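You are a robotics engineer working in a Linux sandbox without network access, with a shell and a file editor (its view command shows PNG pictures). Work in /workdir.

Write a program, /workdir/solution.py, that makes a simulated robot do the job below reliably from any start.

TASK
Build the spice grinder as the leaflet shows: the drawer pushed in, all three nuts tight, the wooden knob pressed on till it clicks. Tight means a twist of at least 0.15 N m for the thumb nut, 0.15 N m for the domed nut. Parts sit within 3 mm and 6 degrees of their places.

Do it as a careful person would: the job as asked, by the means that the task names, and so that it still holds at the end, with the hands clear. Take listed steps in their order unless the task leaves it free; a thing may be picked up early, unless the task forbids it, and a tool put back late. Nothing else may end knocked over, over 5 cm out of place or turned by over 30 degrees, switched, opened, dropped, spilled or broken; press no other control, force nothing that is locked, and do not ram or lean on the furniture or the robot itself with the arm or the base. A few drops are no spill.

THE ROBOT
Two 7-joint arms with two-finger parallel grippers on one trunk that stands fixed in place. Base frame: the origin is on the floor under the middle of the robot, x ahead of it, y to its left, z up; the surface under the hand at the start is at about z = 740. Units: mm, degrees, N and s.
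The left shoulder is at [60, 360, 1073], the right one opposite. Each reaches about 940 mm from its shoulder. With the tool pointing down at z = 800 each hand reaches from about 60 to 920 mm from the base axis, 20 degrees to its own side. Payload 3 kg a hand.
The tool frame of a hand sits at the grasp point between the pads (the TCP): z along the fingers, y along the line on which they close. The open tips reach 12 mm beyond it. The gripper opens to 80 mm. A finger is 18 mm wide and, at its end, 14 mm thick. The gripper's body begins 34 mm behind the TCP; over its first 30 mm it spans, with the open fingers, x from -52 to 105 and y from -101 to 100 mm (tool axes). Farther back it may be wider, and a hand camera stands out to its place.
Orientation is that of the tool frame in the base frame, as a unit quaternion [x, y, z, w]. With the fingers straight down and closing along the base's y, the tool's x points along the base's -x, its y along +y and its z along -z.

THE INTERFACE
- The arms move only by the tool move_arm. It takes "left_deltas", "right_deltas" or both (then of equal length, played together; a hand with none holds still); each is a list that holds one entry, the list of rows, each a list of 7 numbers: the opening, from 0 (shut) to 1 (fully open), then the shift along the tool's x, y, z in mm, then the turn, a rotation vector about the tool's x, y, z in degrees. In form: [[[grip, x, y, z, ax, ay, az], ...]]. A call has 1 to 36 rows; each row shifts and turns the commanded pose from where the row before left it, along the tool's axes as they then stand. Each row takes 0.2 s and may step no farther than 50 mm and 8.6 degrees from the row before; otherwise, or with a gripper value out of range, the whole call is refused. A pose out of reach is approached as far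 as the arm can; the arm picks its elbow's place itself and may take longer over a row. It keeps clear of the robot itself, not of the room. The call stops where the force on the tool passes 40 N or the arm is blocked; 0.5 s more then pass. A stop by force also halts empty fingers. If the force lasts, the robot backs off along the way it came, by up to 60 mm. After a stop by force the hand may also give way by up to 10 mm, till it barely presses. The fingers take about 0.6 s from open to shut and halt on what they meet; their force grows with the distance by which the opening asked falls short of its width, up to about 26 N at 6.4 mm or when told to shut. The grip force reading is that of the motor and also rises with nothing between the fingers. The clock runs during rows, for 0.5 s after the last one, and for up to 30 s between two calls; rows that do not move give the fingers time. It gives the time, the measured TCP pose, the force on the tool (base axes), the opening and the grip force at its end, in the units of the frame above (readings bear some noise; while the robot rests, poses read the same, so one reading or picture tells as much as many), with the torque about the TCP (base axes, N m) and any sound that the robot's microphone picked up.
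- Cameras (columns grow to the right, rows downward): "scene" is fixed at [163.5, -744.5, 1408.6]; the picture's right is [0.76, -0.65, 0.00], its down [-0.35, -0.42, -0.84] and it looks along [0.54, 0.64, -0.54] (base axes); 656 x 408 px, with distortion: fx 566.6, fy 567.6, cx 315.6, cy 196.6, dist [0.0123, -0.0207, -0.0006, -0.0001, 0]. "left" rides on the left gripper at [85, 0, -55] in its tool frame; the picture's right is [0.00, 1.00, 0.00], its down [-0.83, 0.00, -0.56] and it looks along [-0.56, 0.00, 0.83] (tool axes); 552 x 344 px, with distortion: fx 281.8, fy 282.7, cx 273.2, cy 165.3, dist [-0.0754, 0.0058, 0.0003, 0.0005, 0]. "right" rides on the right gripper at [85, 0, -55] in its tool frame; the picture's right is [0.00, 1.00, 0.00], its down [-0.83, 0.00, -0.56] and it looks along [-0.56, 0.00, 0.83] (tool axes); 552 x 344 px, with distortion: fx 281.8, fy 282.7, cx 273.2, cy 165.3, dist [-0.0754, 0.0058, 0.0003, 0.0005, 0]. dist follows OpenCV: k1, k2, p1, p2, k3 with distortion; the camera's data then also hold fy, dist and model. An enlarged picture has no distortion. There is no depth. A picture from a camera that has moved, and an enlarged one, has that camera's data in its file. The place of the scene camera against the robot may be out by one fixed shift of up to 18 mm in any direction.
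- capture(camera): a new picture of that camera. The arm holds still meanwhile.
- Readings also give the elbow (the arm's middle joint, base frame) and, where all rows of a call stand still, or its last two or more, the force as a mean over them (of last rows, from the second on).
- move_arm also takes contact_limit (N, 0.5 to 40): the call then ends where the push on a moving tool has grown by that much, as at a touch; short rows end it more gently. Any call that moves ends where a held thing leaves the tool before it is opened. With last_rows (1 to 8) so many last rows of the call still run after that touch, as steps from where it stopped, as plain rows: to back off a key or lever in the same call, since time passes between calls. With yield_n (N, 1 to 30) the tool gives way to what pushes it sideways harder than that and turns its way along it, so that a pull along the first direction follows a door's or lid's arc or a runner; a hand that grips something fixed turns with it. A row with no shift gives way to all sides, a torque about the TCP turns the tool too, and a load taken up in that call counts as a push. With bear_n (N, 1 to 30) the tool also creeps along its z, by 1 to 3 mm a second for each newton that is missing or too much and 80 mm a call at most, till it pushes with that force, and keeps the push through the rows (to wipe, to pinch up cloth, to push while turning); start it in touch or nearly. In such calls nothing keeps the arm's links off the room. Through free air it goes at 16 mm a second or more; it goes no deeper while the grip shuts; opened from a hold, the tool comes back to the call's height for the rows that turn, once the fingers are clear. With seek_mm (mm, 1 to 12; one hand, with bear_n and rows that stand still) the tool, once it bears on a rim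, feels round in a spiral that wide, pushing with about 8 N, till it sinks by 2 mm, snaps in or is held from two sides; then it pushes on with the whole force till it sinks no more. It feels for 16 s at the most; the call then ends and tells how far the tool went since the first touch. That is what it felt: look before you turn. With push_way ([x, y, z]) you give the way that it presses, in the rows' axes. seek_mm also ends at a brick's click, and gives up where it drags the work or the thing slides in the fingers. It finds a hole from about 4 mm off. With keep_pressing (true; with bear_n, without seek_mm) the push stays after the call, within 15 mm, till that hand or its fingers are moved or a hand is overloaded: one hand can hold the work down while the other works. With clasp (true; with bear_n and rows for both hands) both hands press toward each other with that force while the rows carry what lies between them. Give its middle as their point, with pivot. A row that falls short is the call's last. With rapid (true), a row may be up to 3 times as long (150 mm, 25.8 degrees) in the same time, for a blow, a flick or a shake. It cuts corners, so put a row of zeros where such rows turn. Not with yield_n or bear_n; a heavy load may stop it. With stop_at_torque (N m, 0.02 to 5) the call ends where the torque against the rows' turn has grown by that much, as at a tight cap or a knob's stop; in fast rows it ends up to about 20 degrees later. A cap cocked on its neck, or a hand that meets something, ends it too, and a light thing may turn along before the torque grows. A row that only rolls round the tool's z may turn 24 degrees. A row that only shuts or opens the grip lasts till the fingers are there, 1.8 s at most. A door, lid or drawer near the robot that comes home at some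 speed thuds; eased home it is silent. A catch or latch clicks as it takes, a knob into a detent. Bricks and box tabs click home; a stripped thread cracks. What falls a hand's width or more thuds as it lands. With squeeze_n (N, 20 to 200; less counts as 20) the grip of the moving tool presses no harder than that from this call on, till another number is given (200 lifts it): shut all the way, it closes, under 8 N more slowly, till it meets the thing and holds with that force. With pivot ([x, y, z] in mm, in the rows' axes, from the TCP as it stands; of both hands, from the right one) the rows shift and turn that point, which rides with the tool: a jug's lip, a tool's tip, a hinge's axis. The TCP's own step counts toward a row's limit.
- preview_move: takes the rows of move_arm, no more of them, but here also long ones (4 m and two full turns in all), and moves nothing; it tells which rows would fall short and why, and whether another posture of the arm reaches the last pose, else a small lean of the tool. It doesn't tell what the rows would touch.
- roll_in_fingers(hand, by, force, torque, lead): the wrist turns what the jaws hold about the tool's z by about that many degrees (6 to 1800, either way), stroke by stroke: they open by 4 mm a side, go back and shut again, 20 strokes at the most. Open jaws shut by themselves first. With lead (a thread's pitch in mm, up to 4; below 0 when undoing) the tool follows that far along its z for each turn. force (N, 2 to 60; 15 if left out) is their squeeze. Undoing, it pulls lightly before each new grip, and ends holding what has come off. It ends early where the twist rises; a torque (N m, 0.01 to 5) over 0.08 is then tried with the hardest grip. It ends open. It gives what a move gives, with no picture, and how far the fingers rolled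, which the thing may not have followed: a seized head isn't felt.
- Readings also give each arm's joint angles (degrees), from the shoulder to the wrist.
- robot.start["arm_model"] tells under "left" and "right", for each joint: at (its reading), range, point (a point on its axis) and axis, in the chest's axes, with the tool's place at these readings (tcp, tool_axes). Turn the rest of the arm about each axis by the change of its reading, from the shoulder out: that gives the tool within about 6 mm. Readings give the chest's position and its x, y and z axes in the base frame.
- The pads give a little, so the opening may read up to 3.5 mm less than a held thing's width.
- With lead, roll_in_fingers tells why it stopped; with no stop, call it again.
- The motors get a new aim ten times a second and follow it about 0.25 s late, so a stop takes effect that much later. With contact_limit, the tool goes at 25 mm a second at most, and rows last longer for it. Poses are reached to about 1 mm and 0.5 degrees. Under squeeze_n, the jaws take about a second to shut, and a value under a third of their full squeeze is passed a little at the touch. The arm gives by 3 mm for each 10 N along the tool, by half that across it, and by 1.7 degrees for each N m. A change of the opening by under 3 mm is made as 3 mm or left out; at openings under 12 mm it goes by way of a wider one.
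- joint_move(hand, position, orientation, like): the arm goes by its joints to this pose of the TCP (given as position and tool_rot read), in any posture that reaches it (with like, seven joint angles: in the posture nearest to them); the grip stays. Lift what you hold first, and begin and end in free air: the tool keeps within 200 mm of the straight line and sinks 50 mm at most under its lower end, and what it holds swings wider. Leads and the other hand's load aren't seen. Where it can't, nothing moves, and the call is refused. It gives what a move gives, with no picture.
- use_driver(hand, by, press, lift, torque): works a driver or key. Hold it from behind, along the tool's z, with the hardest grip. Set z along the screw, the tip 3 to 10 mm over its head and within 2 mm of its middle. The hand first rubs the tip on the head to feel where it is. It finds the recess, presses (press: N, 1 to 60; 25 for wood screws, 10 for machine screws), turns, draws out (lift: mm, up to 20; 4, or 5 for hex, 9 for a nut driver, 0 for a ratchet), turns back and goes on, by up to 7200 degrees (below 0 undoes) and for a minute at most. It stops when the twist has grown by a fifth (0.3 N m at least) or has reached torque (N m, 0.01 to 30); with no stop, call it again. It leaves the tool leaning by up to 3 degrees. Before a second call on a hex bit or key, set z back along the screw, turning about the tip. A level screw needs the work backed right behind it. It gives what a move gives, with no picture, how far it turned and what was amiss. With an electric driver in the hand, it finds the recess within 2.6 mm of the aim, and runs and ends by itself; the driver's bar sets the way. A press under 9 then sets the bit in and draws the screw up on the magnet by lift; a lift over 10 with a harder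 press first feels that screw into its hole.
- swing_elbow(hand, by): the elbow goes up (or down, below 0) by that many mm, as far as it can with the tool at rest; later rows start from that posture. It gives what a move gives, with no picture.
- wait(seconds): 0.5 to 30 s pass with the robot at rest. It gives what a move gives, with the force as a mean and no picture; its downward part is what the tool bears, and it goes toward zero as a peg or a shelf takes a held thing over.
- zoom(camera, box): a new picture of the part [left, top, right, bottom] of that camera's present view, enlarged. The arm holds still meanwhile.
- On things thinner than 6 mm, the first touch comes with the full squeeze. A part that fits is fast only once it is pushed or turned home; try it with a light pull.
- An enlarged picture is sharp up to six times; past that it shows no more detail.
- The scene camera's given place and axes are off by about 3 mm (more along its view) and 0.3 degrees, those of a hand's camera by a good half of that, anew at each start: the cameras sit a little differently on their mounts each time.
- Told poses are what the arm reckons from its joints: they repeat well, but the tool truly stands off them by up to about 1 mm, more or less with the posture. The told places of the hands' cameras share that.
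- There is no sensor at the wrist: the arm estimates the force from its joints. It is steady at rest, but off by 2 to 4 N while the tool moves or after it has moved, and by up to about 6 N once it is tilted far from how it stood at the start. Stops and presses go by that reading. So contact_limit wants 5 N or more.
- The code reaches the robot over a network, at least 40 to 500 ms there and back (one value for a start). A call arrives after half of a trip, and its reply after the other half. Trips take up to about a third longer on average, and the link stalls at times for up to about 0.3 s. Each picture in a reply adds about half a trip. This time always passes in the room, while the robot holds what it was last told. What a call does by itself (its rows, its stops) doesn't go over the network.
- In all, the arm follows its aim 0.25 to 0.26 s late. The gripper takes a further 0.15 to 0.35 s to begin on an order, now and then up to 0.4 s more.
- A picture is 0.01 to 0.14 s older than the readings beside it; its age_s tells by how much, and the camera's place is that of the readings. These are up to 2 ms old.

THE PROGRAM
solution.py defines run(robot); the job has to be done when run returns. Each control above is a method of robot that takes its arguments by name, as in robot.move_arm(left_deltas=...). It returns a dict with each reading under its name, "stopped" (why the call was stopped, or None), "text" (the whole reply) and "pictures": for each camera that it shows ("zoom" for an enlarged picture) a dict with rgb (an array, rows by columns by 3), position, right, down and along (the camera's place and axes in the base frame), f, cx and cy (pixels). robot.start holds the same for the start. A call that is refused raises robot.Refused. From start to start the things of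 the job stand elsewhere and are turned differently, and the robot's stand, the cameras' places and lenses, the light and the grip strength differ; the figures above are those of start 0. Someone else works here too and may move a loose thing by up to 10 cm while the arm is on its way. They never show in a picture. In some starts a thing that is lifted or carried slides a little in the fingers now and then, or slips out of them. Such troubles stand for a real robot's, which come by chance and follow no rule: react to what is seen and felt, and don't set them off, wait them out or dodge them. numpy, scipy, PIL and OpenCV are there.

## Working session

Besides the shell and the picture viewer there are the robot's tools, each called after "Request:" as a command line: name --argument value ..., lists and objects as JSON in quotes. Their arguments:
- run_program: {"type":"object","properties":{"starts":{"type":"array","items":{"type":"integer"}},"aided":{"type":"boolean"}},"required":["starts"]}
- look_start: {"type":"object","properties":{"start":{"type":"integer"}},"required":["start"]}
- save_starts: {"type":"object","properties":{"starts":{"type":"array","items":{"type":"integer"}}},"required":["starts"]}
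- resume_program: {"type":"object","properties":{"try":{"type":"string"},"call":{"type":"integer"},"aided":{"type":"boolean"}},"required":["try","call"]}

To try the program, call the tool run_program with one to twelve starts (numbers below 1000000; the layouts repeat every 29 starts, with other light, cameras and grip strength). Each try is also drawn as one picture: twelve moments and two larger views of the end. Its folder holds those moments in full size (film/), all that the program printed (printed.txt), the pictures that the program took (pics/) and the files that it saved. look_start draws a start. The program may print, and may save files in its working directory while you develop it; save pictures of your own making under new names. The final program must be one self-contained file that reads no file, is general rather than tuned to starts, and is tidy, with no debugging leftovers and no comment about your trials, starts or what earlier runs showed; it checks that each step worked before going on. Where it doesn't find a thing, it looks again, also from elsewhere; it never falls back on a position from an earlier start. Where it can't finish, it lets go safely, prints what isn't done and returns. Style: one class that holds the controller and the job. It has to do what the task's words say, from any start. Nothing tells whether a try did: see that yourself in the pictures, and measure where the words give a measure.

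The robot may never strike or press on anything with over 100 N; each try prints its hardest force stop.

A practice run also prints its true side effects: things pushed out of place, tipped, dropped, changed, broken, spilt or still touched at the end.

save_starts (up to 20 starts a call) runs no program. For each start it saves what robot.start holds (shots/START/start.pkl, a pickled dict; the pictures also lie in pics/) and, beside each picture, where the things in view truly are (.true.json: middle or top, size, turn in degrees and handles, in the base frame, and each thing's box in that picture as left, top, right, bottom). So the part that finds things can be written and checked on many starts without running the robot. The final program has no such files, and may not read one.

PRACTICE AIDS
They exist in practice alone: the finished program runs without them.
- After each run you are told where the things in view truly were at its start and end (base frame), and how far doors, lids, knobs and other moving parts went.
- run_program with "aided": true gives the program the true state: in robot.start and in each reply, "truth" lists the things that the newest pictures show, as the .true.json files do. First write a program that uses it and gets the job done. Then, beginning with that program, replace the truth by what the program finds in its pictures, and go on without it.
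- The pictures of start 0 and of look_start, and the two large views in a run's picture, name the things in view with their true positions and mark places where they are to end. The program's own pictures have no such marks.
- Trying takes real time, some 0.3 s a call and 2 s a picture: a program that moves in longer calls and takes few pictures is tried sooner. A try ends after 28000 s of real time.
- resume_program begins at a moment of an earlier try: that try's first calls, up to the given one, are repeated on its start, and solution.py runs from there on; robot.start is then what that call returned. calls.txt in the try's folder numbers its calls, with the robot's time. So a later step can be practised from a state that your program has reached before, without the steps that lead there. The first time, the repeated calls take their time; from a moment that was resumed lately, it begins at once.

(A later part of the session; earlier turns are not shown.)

```bash
cd /workdir && ls && wc -l src/* && cat src/50_arm.py
```

```text
a.pkl
a.txt
au.py
b.pkl
b.txt
bias.pkl
build.py
core.py
d1.txt
d2.txt
devhooks.py
dry.py
dry2.py
dry_.py
dv.py
e1.py
e2.py
ed.py
fallback_045.py
feat.pkl
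fl.txt
geo.py
got0.pkl
got1.pkl
got10.pkl
got11.pkl
got12.pkl
got13.pkl
got14.pkl
got15.pkl
got16.pkl
got17.pkl
got18.pkl
got19.pkl
got2.pkl
got3.pkl
got4.pkl
got5.pkl
got6.pkl
got7.pkl
got8.pkl
got9.pkl
lg.sh
lib0.py
m1.png
m2.png
mont.py
o1.txt
o2.txt
p.out
p1.py
p2.py
p3.py
pics
poses.pkl
runs
shots
sm.sh
solution.py
src
src_v1
src_v2
src_v3
src_v4
src_v5
src_v6
start0
t1.py
t10.py
t11.py
t12.py
t13.py
t14.py
t15.py
t16.py
t17.py
t18.py
t19.py
t2.py
t20.py
t21.py
t22.py
t23.py
t24.py
t25.py
t26.py
t27.py
t27b.py
t28.py
t29.py
t3.py
t30.py
t31.py
t32.py
t33.py
t34.py
t35.py
t36.py
t37.py
t38.py
t39.py
t4.py
t40.py
t41.py
t42.py
t43.py
t44.py
t45.py
t46.py
t47.py
t48.py
t5.py
t6.py
t7.py
t8.py
t9.py
t_drawer.txt
t_hopper.txt
t_ring.txt
t_shaft.txt
tab.py
tb.txt
tune.py
tune2.py
tune_bushing.pkl
tune_crank.pkl
tune_drawer.pkl
tune_hopper.pkl
tune_ring.pkl
tune_shaft.pkl
vf.py
vv.py
   209 src/10_geometry.py
    89 src/20_parts.py
   194 src/25_holds.py
   128 src/30_edges.py
   164 src/40_search.py
   161 src/50_arm.py
   529 src/60_robot.py
   886 src/70_job.py
  2360 total

# ---------------------------------------------------------------- reach and paths

# The arm avoids swinging its elbow, which is the third joint's work.
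EASE = np.array([1, 1, 0.25, 1, 1, 1, 1])


def arm_model(start, hand):
    """The joints of an arm, in the base frame."""
    told, chest = start["arm_model"][hand], shift(*start["chest position"])
    chest[:3, :3] = np.transpose(start["chest axes"])
    tool = shift(*told["tcp"])
    tool[:3, :3] = np.transpose(told["tool_axes"])
    return dict(at=np.array(told["at"], float), range=np.array(told["range"], float),
                point=carry(chest, told["point"]), axis=np.array(told["axis"]) @ chest[:3, :3].T,
                tool=chest @ tool)


def arm_posture(arm, joints):
    """Tool rotations and positions, and the joints' points and axes, for rows of angles."""
    rotation, offset = np.tile(np.eye(3), (len(joints), 1, 1)), np.zeros((len(joints), 3))
    points, axes = [], []
    for point, axis, change in zip(arm["point"], arm["axis"], (joints - arm["at"]).T):
        points.append(rotation @ point + offset)
        axes.append(rotation @ axis)
        rotation = rotation @ Rotation.from_rotvec(np.outer(change, axis), degrees=True).as_matrix()
        offset = points[-1] - rotation @ point
    position = rotation @ arm["tool"][:3, 3] + offset
    return rotation @ arm["tool"][:3, :3], position, np.array(points), np.array(axes)


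def forearm_clearance(arm, joints, points):
    """For rows of joint angles, how far the forearm keeps from the points and the table."""
    _, _, places, axes = arm_posture(arm, joints)
    elbow, wrist = places[3], places[4]
    balls = np.array([wrist + share * (elbow - wrist) + side * 65 * axes[5]
                      for share in (0, 0.15, 0.3, 0.5, 0.7) for side in (-1, 0, 1)])
    gaps = cKDTree(points[points[:, 2] > TABLE_Z + 30]).query(balls, distance_upper_bound=100)[0]
    return np.minimum(gaps, balls[..., 2] - TABLE_Z).min(axis=0) - 62


def solve_arm(arm, poses):
    """Joint angles for tool poses with the elbow up, and the room left to the joints' ends."""
    poses = np.array(poses)
    joints, busy = np.tile(arm["at"], (len(poses), 1)), np.arange(len(poses))
    low, high = arm["range"].T.copy()
    low[3], low[4], high[4] = 36.0, -135.0, 135.0
    for count in range(30):
        rotation, position, points, axes = arm_posture(arm, joints[busy])
        jacobian = np.dstack([np.cross(axes, position - points) / 300, axes]).transpose(1, 2, 0)
        twist = Rotation.from_matrix(poses[busy, :3, :3] @ rotation.transpose(0, 2, 1)).as_rotvec()
        if count < 2:
            joints[:, 6] += np.degrees(np.sum(twist * jacobian[:, 3:, 6], axis=1))
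            continue
        error = np.hstack([(poses[busy, :3, 3] - position) / 300, twist])
        off = norm(error, axis=1) > 0.004
        busy, error, jacobian = busy[off], error[off], jacobian[off] * EASE
        if not len(busy):
            break
        normal = jacobian.transpose(0, 2, 1) @ jacobian + 0.003 * np.eye(7)
        step = np.degrees(np.linalg.solve(normal, jacobian.transpose(0, 2, 1) @ error[..., None]))
        joints[busy] += EASE * step[..., 0] / np.maximum(1, np.abs(step).max(axis=1) / 20)
        joints[:, :6] = np.clip(joints[:, :6], low[:6], high[:6])
    middle = (low[6] + high[6]) / 2
    joints[:, 6] = middle + wrap(joints[:, 6] - middle)
    room = np.minimum(joints - low, high - joints).min(axis=1)
    room[busy] = -1.0
    return joints, room


def wrist_sense(arm):
    """Whether the last joint's reading rises (1) or falls (-1) as the tool turns about its z."""
    return np.sign(arm["axis"][6] @ arm["tool"][:3, 2])


def heading_of(pose):
    return yaw_of(pose @ DOWN)


def heading_and_lean(pose):
    heading = heading_of(pose)
    return heading, rotation_of(inv(turn(z=heading) @ DOWN) @ pose)


def between(start, end, step=45.0, long_way=False, via=()):
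    """Poses from after start to end: straight on, turning about the vertical and leaning."""
    (heading, lean), (last_heading, last_lean) = heading_and_lean(start), heading_and_lean(end)
    swing = wrap(last_heading - heading)
    swing -= 360 * np.sign(swing) * long_way
    corners = np.array([start[:3, 3], *via, end[:3, 3]])
    gone = np.r_[0, np.cumsum(norm(np.diff(corners, axis=0), axis=1) + 1e-6)]
    count = int(max(gone[-1] / step, (abs(swing) + norm(last_lean - lean)) / 8)) + 1
    shares = np.arange(1, count + 1) / count
    poses = np.tile(np.eye(4), (count, 1, 1))
    poses[:, :3, 3] = np.transpose([np.interp(shares * gone[-1], gone, axis) for axis in corners.T])
    poses[:, :3, :3] = (Rotation.from_rotvec(np.outer(heading + shares * swing, UP), degrees=True)
                        * Rotation.from_matrix(DOWN[:3, :3])
                        * Rotation.from_rotvec(lean + np.outer(shares, last_lean - lean), degrees=True)
                        ).as_matrix()
    return list(poses)


def at_height(pose, height):
    return raised(pose, height - pose[2, 3])


def map_cells(points):
    cells = np.rint((points[..., :2] - GRID[0, 0]) / CELL).astype(int)
    return tuple(np.moveaxis(np.clip(cells, 0, np.array(GRID.shape[:2]) - 1), -1, 0))


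def height_map(points, margin):
    """For each grid cell, the height that clears the table and all points by a margin."""
    heights = np.full(GRID.shape[:2], TABLE_Z + 5, np.float32)
    np.maximum.at(heights, map_cells(points), points[:, 2])
    size = 2 * round((margin + 5) / CELL) + 1
    return cv2.dilate(heights, cv2.getStructuringElement(cv2.MORPH_ELLIPSE, (size, size))) + margin


def clear_heights(heights, shape, poses):
    """For each tool pose, the height at which the points of a shape pass over a map."""
    poses = np.array(poses)
    points = shape @ poses[:, :3, :3].transpose(0, 2, 1) + poses[:, None, :3, 3] * (1, 1, 0)
    return (heights[map_cells(points)] - points[..., 2]).max(axis=1)


def table_path(start, end, step, angle):
    """Poses on the table from after start to end."""
    way, swing = end[:2, 3] - start[:2, 3], wrap(yaw_of(end) - yaw_of(start))
    count = int(max(norm(way) / step, abs(swing) / angle)) + 1
    return [shift(*f * way) @ levelled(start) @ turn(z=f * swing) for f in np.arange(1, count + 1) / count]


def swept(solids, distance):
    """The room that a hand's solids take up as it comes in along the tool."""
    return [dict(solid, low=solid["low"] - distance * UP) for solid in solids]


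def within(points, corners, margin):
    """The points that lie in the box round some corners."""
    for axis, low, high in zip((2, 1, 0), corners.min(axis=0)[::-1], corners.max(axis=0)[::-1]):
        points = points[(points[:, axis] > low - margin) & (points[:, axis] < high + margin)]
    return points


def clearances(solids, poses, points, enough=16.0):
    """For each tool pose, the least distance between points and solids that ride with it."""
    corners, frames = corners_of(solids), [inv(solid["frame"]) for solid in solids]
    boxes = [carry(pose, corners) for pose in poses]
    points, least = within(points, np.vstack(boxes), enough), np.full(len(poses), enough)
    for k, (pose, box) in enumerate(zip(poses, boxes)):
        near = within(carry(inv(pose), within(points, box, enough)), corners, enough)
        for solid, frame in zip(solids, frames) if len(near) else ():
            least[k] = min(least[k], distance_to(solid, carry(frame, near)).min())
    return least


def lowest(solids, poses):
    """For each pose, the height over the table of the lowest corner of solids."""
    rows = np.array(poses)[:, 2]
    return (rows[:, :3] @ corners_of(solids).T).min(axis=1) + rows[:, 3] - TABLE_Z
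```

```bash
cd /workdir && cat src/60_robot.py
```

```text
# ---------------------------------------------------------------- the robot and the job

CAMERA_MOUNT = shift(85, 0, -55) @ turn(y=-34.21) @ turn(z=90)
STANDBY = {"left": shift(450, 520, 1160) @ DOWN, "right": shift(450, -520, 1160) @ DOWN}
# Rounds of looks over the table: x, lean, y of the left hand, y of the right hand.
SURVEYS = (
    ((480, 20, 380, -60), (690, 0, 380, -60), (690, 0, 120, -330), (480, 20, 120, -330)),
    ((420, 15, 20, -450), (740, 10, 220, -250), (740, 10, 480, -150), (420, 15, 480, 20)),
)
SEARCH_ORDER = ("leaflet", "case", "drawer", "hopper", "bridge", "rest", "crank", "ring", "knob",
                "collar", "bushing", "first thumb nut", "second thumb nut", "domed nut", "shaft")
# In the case's frame: room to work round it, to slide it, and to bring the drawer.
CASE_ROOM = block(None, 110, 102, (-30, 300))
SLIDING_ROOM = block(None, 88, 80, (-30, 300))
DRAWER_ROOM = (block(None, (-58, 80), (-222, 0), (11, 300)),
               block(None, (-115, 160), (-290, 0), (70, 300)))
# The fingers that stop the crank straddle its far end; that hand lies below the other one.
CRANK_FORK = shift(THROW + 1, 0, -3) @ turn(z=180) @ DOWN @ turn(y=-75)
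UNDER_CRANK = list(itertools.product((66, 77, 88, 99), (-8, 8), range(-135, 0, 12)))
# For each way in which the case can be pushed, how far from its middle the fingers meet it.
WALLS = {0: 62, 90: 66.3, 180: 62, 270: 58}
HIGH = TABLE_Z + 235
FARTHEST = 980
SURROUNDINGS = list(itertools.product((-18, 18), (-18, 18), (-25, 8)))
# The way of the drawer's leading corner into the case: shifts from its seat, and the drawer's turn.
DRAWER_ENTRY = ((-3, -110, 2, 5), (-3, -102, 2, 5), (-3, -100, 0, 5), (-3, -94, 0, 5),
                (1.6, -94, 0, 5), (1.6, -94, 0, 2.5), (1.6, -94, 0, 0), (0.5, -86, 0, 0))
PECKS = ((0, 0), (1.5, 0), (-1.5, 0), (0, 1.3), (0, -1.3), (3, 0), (-3, 0))


class GrinderBuilder:
    """Drives both arms and builds the grinder. A step that fails raises RuntimeError."""

    def __init__(self, robot):
        self.robot = robot
        self.reading = dict(robot.start)
        self.arms = {hand: arm_model(robot.start, hand) for hand in HANDS}
        self.opening = dict.fromkeys(HANDS, 80.0)
        self.lens = {}
        self.camera_fix = {}
        self.table_colour = {}
        self.loose = {}
        self.fitted = {}
        self.load = None
        self.clicked = False
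        self.flats = 0.0
        self.wanted = None
        self.approach = None
        self.mishaps = []

    # ------------------------------------------------------------ moving

    def call(self, control, **arguments):
        reply = getattr(self.robot, control)(**arguments)
        self.reading.update(reply)
        self.clicked |= bool(re.search("heard:.*(snap|click)", reply["text"]))
        return reply

    def tool(self, hand):
        pose = shift(*self.reading[hand + "_position"])
        pose[:3, :3] = Rotation.from_quat(self.reading[hand + "_tool_rot"]).as_matrix()
        return pose

    def gap(self, hand):
        return self.reading[hand + "_finger_gap"]

    def rows(self, hand, poses):
        steps = [inv(a) @ b for a, b in zip([self.tool(hand)] + poses, poses)]
        return [[self.opening[hand] / 80, *map(float, step[:3, 3]), *map(float, rotation_of(step))]
                for step in steps]

    def follow(self, hand, poses, **options):
        """Move through poses; tells whether the hand got there without a stop."""
        while poses:
            poses = between(self.tool(hand), poses[0], 48)[:-1] + poses
            chunk, poses = poses[:36], poses[36:]
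            reply = self.call("move_arm", **{hand + "_deltas": [self.rows(hand, chunk)]}, **options)
            if self.carried(hand) and not self.opening[hand]:
                self.check_grip(reply["stopped"])
            allowed = 4 if "out of reach" in reply["text"] else np.inf if options else 12
            if reply["stopped"] or norm((self.tool(hand) - chunk[-1])[:3, 3]) > allowed:
                return False
        return True

    def move(self, hand, pose, step=40.0, **options):
        return self.follow(hand, between(self.tool(hand), pose, step), **options)

    def stay(self, hand, rows=1, **options):
        return self.follow(hand, [self.tool(hand)] * rows, **options)

    def set_opening(self, hand, opening):
        self.opening[hand] = float(opening)
        self.stay(hand)

    def settle(self, hand, pose):
        """Repeat a short move until the measured pose is the one asked for."""
        for _ in range(4):
            error = inv(self.tool(hand)) @ pose
            if max(norm(error[:2, 3]), abs(error[2, 3]) / 2, norm(rotation_of(error))) < 0.55:
                break
            if not self.move(hand, pose):
                raise RuntimeError(f"the {hand} hand does not get where it should")

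    def withdraw(self, hand, distance):
        self.move(hand, self.tool(hand) @ shift(z=-distance), step=15)

    # ------------------------------------------------------------ where things are

    def pose_of(self, name):
        if self.load and self.load["name"] == name:
            return self.tool(self.load["hand"]) @ inv(self.load["grasp"])
        return self.pose_of("case") @ self.fitted[name] if name in self.fitted else self.loose[name]

    def names(self, *without):
        return [name for name in [*self.loose, *self.fitted] if name not in without]

    def body(self, name):
        """A thing's solids in its own frame; the case's include what has been fitted to it."""
        parts = self.fitted.items() if name == "case" else ()
        return SOLIDS[name] + [s for part, pose in parts for s in placed(SOLIDS[part], pose)]

    def solids(self, *without):
        return [s for name in self.names(*without) for s in placed(SOLIDS[name], self.pose_of(name))]

    def points(self, *without):
        """Points to keep clear of. No hand gets under the fitted crank, as hands come from above."""
        points = [carry(self.pose_of(name), cloud(name)) for name in self.names(*without)]
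        if "crank" in self.fitted and "crank" not in without:
            points.append(carry(self.pose_of("crank"), UNDER_CRANK))
        return np.vstack(points)

    def obstacles(self):
        return self.points(self.load and self.load["name"]) if self.loose else np.zeros((0, 3))

    def carried(self, hand):
        """The solids of what a hand holds, in its tool frame."""
        if self.load and self.load["hand"] == hand:
            return placed(SOLIDS[self.load["name"]], inv(self.load["grasp"]))
        return []

    # ------------------------------------------------------------ paths

    def courses(self, hand, goal, floor, margin):
        """Ways over the table to above the goal, the best first. A load is kept low."""
        start, load = self.tool(hand), self.carried(hand)
        solids = PALM + finger_solids(self.gap(hand) if load else 80)
        shape = np.vstack([surface_points(s, 14) for s in solids] + [surface_points(s, 6) for s in load])
        heights = height_map(self.obstacles(), margin)
        first, last = at_height(start, 0), at_height(goal, 0)
        vias = [[(560, np.clip((start[1, 3] + goal[1, 3]) / 2, -350, 350), 0)], []]
        if load:
            vias += [[carry(turn(z=angle), (radius, 0, 0)) + place[:3, 3]] for angle in range(0, 360, 45)
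                     for radius, place in ((150, last), (170, (first + last) / 2))]
        else:
            floor = max(floor, min(start[2, 3], goal[2, 3]))
        options = []
        for via, long_way in itertools.product(vias, (False, True)):
            poses = [first] + between(first, last, 20 if load else 30, long_way, via)
            needed = np.maximum(clear_heights(heights, shape, poses), floor)
            needed = ndimage.maximum_filter1d(needed, 3)
            needed = ndimage.grey_closing(needed, 5) if load else np.minimum(
                np.maximum.accumulate(needed), np.maximum.accumulate(needed[::-1])[::-1])
            risk = len(poses) + (needed - needed.min()).sum() / 30 + 99 * long_way
            if load:
                places = np.array(poses)[:, :3, 3]
                over_case = np.abs(carry(inv(self.loose["case"]), places)[:, :2]).max(axis=1) < 75
                near_edge = (places[:, 0] < 390) | (np.abs(places[:, 1]) > 480)
                risk += 6 * np.count_nonzero(over_case | near_edge)
            options.append((risk, [at_height(pose, z) for pose, z in zip(poses, needed)]))
        return [course for _, course in sorted(options, key=lambda option: option[0])]

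    def route(self, hand, goal, floor):
        """A path up, across and down to the goal that is in reach and clear of things.

        Failing a roomy one, it may pass close by things, and through the wrist's stretched posture.
        """
        start, load, points = self.tool(hand), self.carried(hand), self.obstacles()
        closing = PALM + finger_solids(self.gap(hand) if load else self.opening[hand])
        for margin in (14, 4):
            for extra, course in itertools.product((0, 40, 90), self.courses(hand, goal, floor, margin)):
                stops = [raised(pose, extra) for pose in course]
                stops[0] = at_height(start, max(start[2, 3], stops[0][2, 3]))
                stops[-1] = at_height(goal, max(goal[2, 3], stops[-1][2, 3]))
                legs = [between(a, b, 25 if load else 45) for a, b in zip([start] + stops, stops + [goal])
                        if not np.allclose(a, b, atol=0.01)]
                path = [pose for leg in legs for pose in leg] or [goal]
                joints, room = solve_arm(self.arms[hand], path)
                away = [norm(pose[:2, 3] - start[:2, 3]) > 1 for pose in path[:-1]] + [True]
                jumps = np.diff(joints if margin > 4 else joints[:, 4] + joints[:, 6], axis=0)
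                if (room[away].min() > 1 and np.abs(jumps).max(initial=0) < 60
                        and forearm_clearance(self.arms[hand], joints[away], points).min() > 0
                        and clearances(closing, between(stops[-1], goal, 15), points).min() > 1):
                    return path
        raise RuntimeError(f"there is no free path for the {hand} hand")

    def travel(self, hand, goal, floor=HIGH):
        """Go by a free path. Where the elbow sinks aside on the way, it is raised again."""
        path = self.route(hand, goal, floor)
        for first in range(0, len(path), 8):
            if not self.follow(hand, path[first:first + 8]):
                raise RuntimeError(f"the {hand} hand was stopped on its way")
            elbow = self.drift(hand)[0]
            if norm(elbow) > 80 and elbow[2] < -3:
                self.call("swing_elbow", hand=hand, by=float(2 - elbow[2]))

    def drift(self, hand):
        """How far the elbow and the joints are from the posture that the plans reckon with."""
        joints = solve_arm(self.arms[hand], [self.tool(hand)])[0]
        elbow = arm_posture(self.arms[hand], joints)[2][3, 0]
        return self.reading[hand + "_elbow"] - elbow, self.reading[hand + "_joint angles"] - joints[0]

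    def contorted(self, hand):
        elbow, joints = self.drift(hand)
        return norm(elbow) > 110 or np.abs(joints).max() > 80

    def stand_by(self, *hands):
        """Take hands out of the way, and give their arms their easy posture back."""
        for hand in hands:
            pose = STANDBY[hand]
            if norm(self.tool(hand)[:3, 3] - pose[:3, 3]) > 20:
                self.travel(hand, pose)
            if self.contorted(hand):
                self.straighten(hand)

    def escape(self, hand):
        """Bring back a hand that has no ordinary way left: up and in, then by its joints."""
        for inward in (0, 40, 80):
            tool = self.tool(hand)
            if tool[2, 3] < HIGH + 60:
                home = (self.arms[hand]["point"][0] - tool[:3, 3]) * (1, 1, 0)
                self.move(hand, shift(*inward * home / norm(home)) @ at_height(tool, HIGH + 90), step=20)
        place, points = self.tool(hand)[:3, 3], self.obstacles()
        near = points[norm(points[:, :2] - place[:2], axis=1) < 300]
        if place[2] > min(HIGH + 30, near[:, 2].max(initial=TABLE_Z + 40) + 90):
            self.straighten(hand)

    def straighten(self, hand):
        pose = STANDBY[hand]
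        self.call("joint_move", hand=hand, position=pose[:3, 3].tolist(),
                  orientation=Rotation.from_matrix(pose[:3, :3]).as_quat().tolist(),
                  like=solve_arm(self.arms[hand], [pose])[0][0].tolist())

    def make_way(self, hand, *idle):
        """Get ready to work with one hand."""
        self.stand_by(*[other for other in idle if other != hand])
        if self.contorted(hand):
            self.stand_by(hand)

    def strain(self, hand, poses, opening, points, twist=0):
        """How awkward each tool pose is to get into along the tool; infinite where it can't be."""
        poses, fingers, costs = np.array(poses), finger_solids(opening), np.full(len(poses), np.inf)
        good = np.flatnonzero((lowest(fingers, poses) > 0.8) & (lowest(PALM, poses) > 3.5))
        if len(good):
            changes = [np.eye(4), shift(z=-45)] + [turn(z=twist * k / 2) for k in (-2, -1, 1, 2) if twist]
            joints, room = solve_arm(self.arms[hand], np.vstack([poses[good] @ change for change in changes]))
            room = room.reshape(-1, len(good)).min(axis=0)
            good, joints, room = good[room > 4], joints[:len(good)][room > 4], room[room > 4]
        if len(good):
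            poses = poses[good]
            bulk = np.min([clearances(swept(PALM, 45), poses, points), lowest(PALM, poses),
                           forearm_clearance(self.arms[hand], joints, points)], axis=0)
            tips = clearances(swept(fingers, 45), poses, points)
            cost = (np.maximum(0, 15 - bulk) ** 2 / 12 + np.maximum(0, 8 - tips) ** 2 / 6
                    + np.maximum(0, 25 - room) / 3 + [abs(heading_of(p)) / 90 for p in poses])
            for failed in [pose for owner, pose in self.mishaps if owner == hand]:
                apart = norm((poses - failed)[:, :3] @ ((50, 0), (0, 0), (0, -50), (1, 1)), axis=(1, 2))
                cost += np.maximum(0, 15 - apart / 3)
            costs[good] = np.where((bulk > 3.5) & (tips > 1.0), cost, np.inf)
        return costs

    def takers(self, name, ways):
        """The (cost, hand, hold) in which a part can be taken, roughly from the easiest on."""
        pose, points = self.pose_of(name), self.points(name)
        step = 2 if is_tipped(pose) else 4
        for level in sorted({way["cost"] // step for way in ways}):
            options = []
            for hand, side in zip(HANDS, (pose[1, 3], -pose[1, 3])):
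                for opening in {way["opening"] for way in ways} if side > -190 else ():
                    alike = [w for w in ways if (w["opening"], w["cost"] // step) == (opening, level)]
                    costs = self.strain(hand, [pose @ w["taken"] for w in alike], opening, points) if alike else ()
                    options += [(cost + way["cost"] - min(side, 100) / 40, hand, way)
                                for cost, way in zip(costs, alike) if cost < np.inf]
            yield level * step, sorted(options, key=lambda option: option[0])[:16]

    def plan(self, name, goals, purpose):
        """The best hand, hold and goal for taking a part to one of the goals, or None."""
        if not goals or self.covered(name):
            return None
        pose, points = self.pose_of(name), self.points(name)
        known, twist = {}, 50 * ((name, purpose) == ("crank", "fit"))
        changes = [np.eye(4)] + [shift(x=85)] * ((name, purpose) == ("drawer", "fit"))
        best, choice, least = np.inf, None, min(extra for _, extra in goals)
        for level, options in self.takers(name, holds(name, pose, purpose)):
            for cost, hand, way in options:
                if cost + least + 1 >= best:
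                    break
                targets = [goal @ way["grasp"] for goal, _ in goals]
                drops = np.clip(1.5 - lowest(finger_solids(0), targets), 0, 6) * is_tipped(pose)
                targets = [raised(target, drop) for target, drop in zip(targets, drops)]
                keys = [(hand, *np.round(target[:3], 2).flat) for target in targets]
                fresh = [k for k, key in enumerate(keys) if key not in known]
                if fresh:
                    costs = sum(self.strain(hand, [targets[k] @ change for k in fresh],
                                            way["width"] + 9, points, twist) for change in changes)
                    known.update(zip([keys[k] for k in fresh], costs))
                for (goal, extra), key, target, drop in zip(goals, keys, targets, drops):
                    swing = abs(wrap(heading_of(target) - heading_of(pose @ way["taken"])))
                    total = cost + extra + known[key] + swing / 120 + drop
                    if total < best:
                        best, choice = total, (hand, way, goal)
            if best < level + least + 6:
                break
        return choice

    # ------------------------------------------------------------ seeing

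    def view_of(self, hand, picture):
        camera = shift(*picture["position"])
        axes = np.transpose([picture["right"], picture["down"], picture["along"]])
        camera[:3, :3] = Rotation.from_matrix(axes).as_matrix()
        tool = self.tool(hand)
        return dict(rgb=np.ascontiguousarray(picture["rgb"], np.uint8), told=inv(tool) @ camera,
                    camera=tool @ self.camera_fix.get(hand, CAMERA_MOUNT), tool=tool, hand=hand,
                    fx=picture["f"], fy=picture.get("fy", picture["f"]), cx=picture["cx"],
                    cy=picture["cy"], dist=picture.get("dist", [0.0] * 5),
                    table=self.table_colour.get(hand),
                    hands=placed(finger_solids(self.gap(hand)), tool))

    def look(self, hand, around=None):
        """A view from a hand's camera; enlarged round some points, if they are given."""
        if around is None:
            self.lens[hand] = self.call("capture", camera=hand)["pictures"][hand]
            return self.view_of(hand, self.lens[hand])
        whole = self.view_of(hand, self.lens[hand])
        size = np.array(whole["rgb"].shape[1::-1])
        pixels = np.clip(project(whole, around)[0], 0, size)
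        half = size / 2 * np.clip(((np.ptp(pixels, axis=0) + 36) / size).max(), 1 / 5, 1)
        middle = np.clip((pixels.min(axis=0) + pixels.max(axis=0)) / 2, half, size - half)
        box = [int(value) for value in (*(middle - half), *(middle + half))]
        return self.view_of(hand, self.call("zoom", camera=hand, box=box)["pictures"]["zoom"])

    def look_at(self, hand, name):
        return self.look(hand, carry(self.pose_of(name), cloud(name)))

    def calibrate(self, views):
        """Find how each camera truly sits, from the open fingers in its views."""
        for hand in HANDS:
            own = [view for view in views if view["hand"] == hand]
            in_tool = [dict(view, camera=CAMERA_MOUNT, hands=[]) for view in own]
            offset, found = fit_pose(OPEN_PADS, np.eye(4), in_tool, [], (3, 3, 3, 0.01, 0.01, 0.01), 9)
            if found < 0.4:
                raise RuntimeError(f"the {hand} camera does not show its fingers")
            self.camera_fix[hand], self.table_colour[hand] = inv(offset) @ CAMERA_MOUNT, table_colour(own)
            for view in own:
                view.update(camera=view["tool"] @ self.camera_fix[hand], table=self.table_colour[hand])

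    def sweep(self, stations):
        """Views of the table from both hands."""
        views = []
        for number, (x, lean, *sides) in enumerate(stations):
            goals = {hand: shift(x, y, 1020) @ DOWN @ turn(y=lean) for hand, y in zip(HANDS, sides)}
            if number == 0:
                for hand in sorted(HANDS, key=lambda h: -abs(goals[h][1, 3])):
                    self.travel(hand, goals[hand], floor=1020)
            else:
                rows = {hand: self.rows(hand, between(self.tool(hand), goals[hand])) for hand in HANDS}
                count = max(map(len, rows.values())) + 1
                self.call("move_arm", **{
                    hand + "_deltas": [own + [own[0][:1] + [0.0] * 6] * (count - len(own))]
                    for hand, own in rows.items()})
            for hand in HANDS:
                views.append(self.look(hand))
                views[-1]["hands"] += placed(self.carried(hand), self.tool(hand))
        return views

    def match(self, name, pose, views, known):
        """A thing's pose refined from a guess, and how well the views bear it out."""
        solids, spread = self.body(name), (3, 3, 1, 0.5, 0.5, 10 if is_tipped(pose) else 4)
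        if name == "crank":
            spread = (3, 3, 3, 3, 3, 4)
        pose, edges = fit_pose(solids, pose, views, known, spread, 8)
        colours = colour_share(solids, pose, views, known)
        return grounded(name, pose), (2 * edges + colours) * (min(edges, colours) > 0.27)

    def search(self, name, views, known, wall, ways):
        """Poses in separate places on the table where a thing seems to lie, the likeliest first."""
        allowed = GRID[..., 0] < (wall - 70 if name == "leaflet" else min(wall - 20, FARTHEST))
        layer, options, poses = layer_maker(views, known), [], []
        for lie, yaws in ways:
            for score, guess in candidates(layer, self.body(name), lie, yaws, allowed, 3):
                pose, likeness = self.match(name, guess, views, known) if score > 0.27 else (None, 0)
                options += [(score + likeness, pose)] if likeness else []
        for _, pose in sorted(options, key=lambda option: -option[0]):
            if all(norm((pose - other)[:2, 3]) > 40 for other in poses):
                poses.append(pose)
        return poses[:3]

    def inspect(self, name):
        """Look closely from two sides at a part that may lie any way; tells whether it is there."""
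        points = carry(self.loose[name], cloud(name))
        middle = (points.min(axis=0) + points.max(axis=0)) / 2
        hand, others, views = HANDS[int(middle[1] < 0)], self.solids(name), []
        poses = [shift(*middle[:2], HIGH) @ turn(z=heading) @ DOWN @ shift(x=ahead)
                 for heading in range(-60, 61, 30) for ahead in (40, 150)]
        poses = [pose for pose, room in zip(poses, solve_arm(self.arms[hand], poses)[1])
                 if room > 8 and not hidden(middle[None], (pose @ CAMERA_MOUNT)[:3, 3], others)[0]]
        if not poses:
            return True
        self.make_way(hand, *HANDS)
        for pose in (poses[0], poses[-1]):
            self.travel(hand, pose)
            views.append(self.look(hand, middle + (points - middle) * (1 + 40 / np.ptp(points, axis=0).max())))
        pose = self.likeliest_lie(name, views, middle) if is_round(name) else self.loose[name]
        for spread in ((3, 3, 1, 1, 1, 4), (1, 1, 2, 5, 5, 2)):
            pose = fit_pose(SOLIDS[name], pose, views, others, spread, 8)[0]
        self.loose[name] = grounded(name, pose)
        return any(self.measure(name, [view], (2, 2, 1, 1, 1, 2), 6) is not None for view in views)

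    def review(self, name):
        """Make sure how a part lies; if it is gone from its place, search for it."""
        if not self.inspect(name):
            del self.loose[name]
            self.survey()

    def likeliest_lie(self, name, views, middle):
        """Try every way in which a round part may lie near a place, against each view by itself."""
        solids, others, options = SOLIDS[name], self.solids(name), []
        layer, near = layer_maker(views, others), norm(GRID - middle[:2], axis=-1) < 30
        for lie, yaw in [(lie, yaw) for lie, yaws in lies(name) for yaw in yaws]:
            (_, pose), tally = candidates(layer, solids, lie, [yaw], near, 1)[0], 0.0
            for view in views:
                pose = fit_pose(solids, pose, [view], others, (3, 3, 0.5, 1, 1, 8), 8)[0]
                tally += edge_tally(placed(solids, pose), view, others)
            options.append((tally, pose))
        return max(options, key=lambda option: option[0])[1]

    def survey(self):
        """Find everything that lies on the table, from further places where need be."""
        missing = [name for name in SEARCH_ORDER if name not in self.fitted
                   and not (self.load and self.load["name"] == name)]
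        views, known = [], []
        for stations in SURVEYS:
            any_way = bool(self.loose)
            views += self.sweep(stations)
            if len(self.camera_fix) < len(HANDS):
                self.calibrate(views)
            wall = wall_distance(views)
            for name in [name for name in missing if name in self.loose]:
                guess = grounded(name, self.loose[name])
                pose, likeness = self.match(name, guess, views, self.solids(name, *self.fitted))
                if likeness:
                    self.loose[name] = pose
                    known += placed(self.body(name), pose)
                    missing.remove(name)
            for name in list(missing):
                for pose in self.search(name, views, known, wall, lies(name)[:None if any_way else 1]):
                    self.loose[name] = self.facing(pose, views) if name == "case" else pose
                    if not (any_way and name in SEATS) or self.inspect(name):
                        known += placed(self.body(name), self.loose[name])
                        missing.remove(name)
                        break
                    del self.loose[name]
            if not missing:
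                break
        if "crank" in self.fitted:
            self.find_crank(views)
        if missing and missing == [name for name in SEATS if name not in self.fitted][:1] != ["drawer"]:
            self.search_seat(missing[0])
        elif missing:
            raise RuntimeError("not found: " + ", ".join(missing))

    def facing(self, case, views):
        """The case's pose, turned so that its opening is on the side where it shows dark."""
        if "drawer" in self.fitted:
            return case @ turn(z=180 * (case[:2, 0] @ self.loose["case"][:2, 0] < 0))
        face = np.array([(x, -58.3, z) for x in range(-35, 36, 5) for z in range(20, 52, 5)])
        closed = [dict(solid, holes=()) for solid in placed(SOLIDS["case"], case)]
        for stations in (SURVEYS[1], None):
            darkness = [colour_votes(views, "black", points, closed).sum()
                        - colour_votes(views, "dark wood", points, closed).sum()
                        for points in (carry(case, face), carry(case @ turn(z=180), face))]
            if abs(darkness[0] - darkness[1]) > 0.4 * len(face) or stations is None:
                return case @ turn(z=180 * np.argmax(darkness))
            views = views + self.sweep(stations)

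    def measure(self, name, views, spread, reach, guesses=(), axes=np.eye(4), least=0.33, enough=0.62):
        """The pose of a part near one of the guesses, or None if it is not seen.

        At least a share of its edges must be found; once enough are, further guesses are left untried.
        """
        others, pose, edges = self.solids(name), None, -1.0
        for guess in guesses or [self.pose_of(name)]:
            fit = fit_pose(SOLIDS[name], guess, views, others, spread, reach, axes)
            if fit[1] > edges + 0.02:
                pose, edges = fit
            if edges > enough:
                break
        colours = colour_share(SOLIDS[name], pose, views, others)
        return pose if edges > least and edges + colours > least + 0.37 else None

    def relocate(self, name, view):
        """Measure a part on the table anew; it may lie flat or be propped up."""
        spread = (3, 3, 0.8, 0.3, 0.3, 5 if is_tipped(self.loose[name]) else 2)
        if name == "crank":
            spread = (3, 3, 2, 4, 4, 2)
        guesses = [shift(x, y) @ self.loose[name] for x, y in itertools.product((0, -8, 8), repeat=2)]
        pose = self.measure(name, [view], spread, 7, guesses, enough=0.5)
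        if pose is None:
            raise RuntimeError(f"the {name} is not where it was")
        self.loose[name] = grounded(name, pose)

    def check_grip(self, stopped):
        self.load["stops"] += "passed its limit" in str(stopped)
        if "left the tool" in str(stopped) or self.gap(self.load["hand"]) < self.load["width"] / 2:
            name, self.load = self.load["name"], None
            if name != "case":
                del self.loose[name]
            raise RuntimeError(f"the {name} slipped out of the fingers")

    def check_load(self):
        """Measure how the part lies in the fingers; tells whether it is still held well."""
        hand, name = self.load["hand"], self.load["name"]
        view, tool = self.look_at(hand, name), self.tool(hand)
        guesses = [tool @ shift(z=slide) @ inv(self.load["grasp"]) for slide in (0, 6, 12, -6)]
        pose = self.measure(name, [view], (2, 0.2, 2, 0.7, 4, 0.7), 7, guesses, tool, least=0.41)
        if pose is not None:
            self.load["grasp"] = inv(pose) @ tool
        return pose is not None and abs(self.gap(hand) - self.load["width"]) < 3
```

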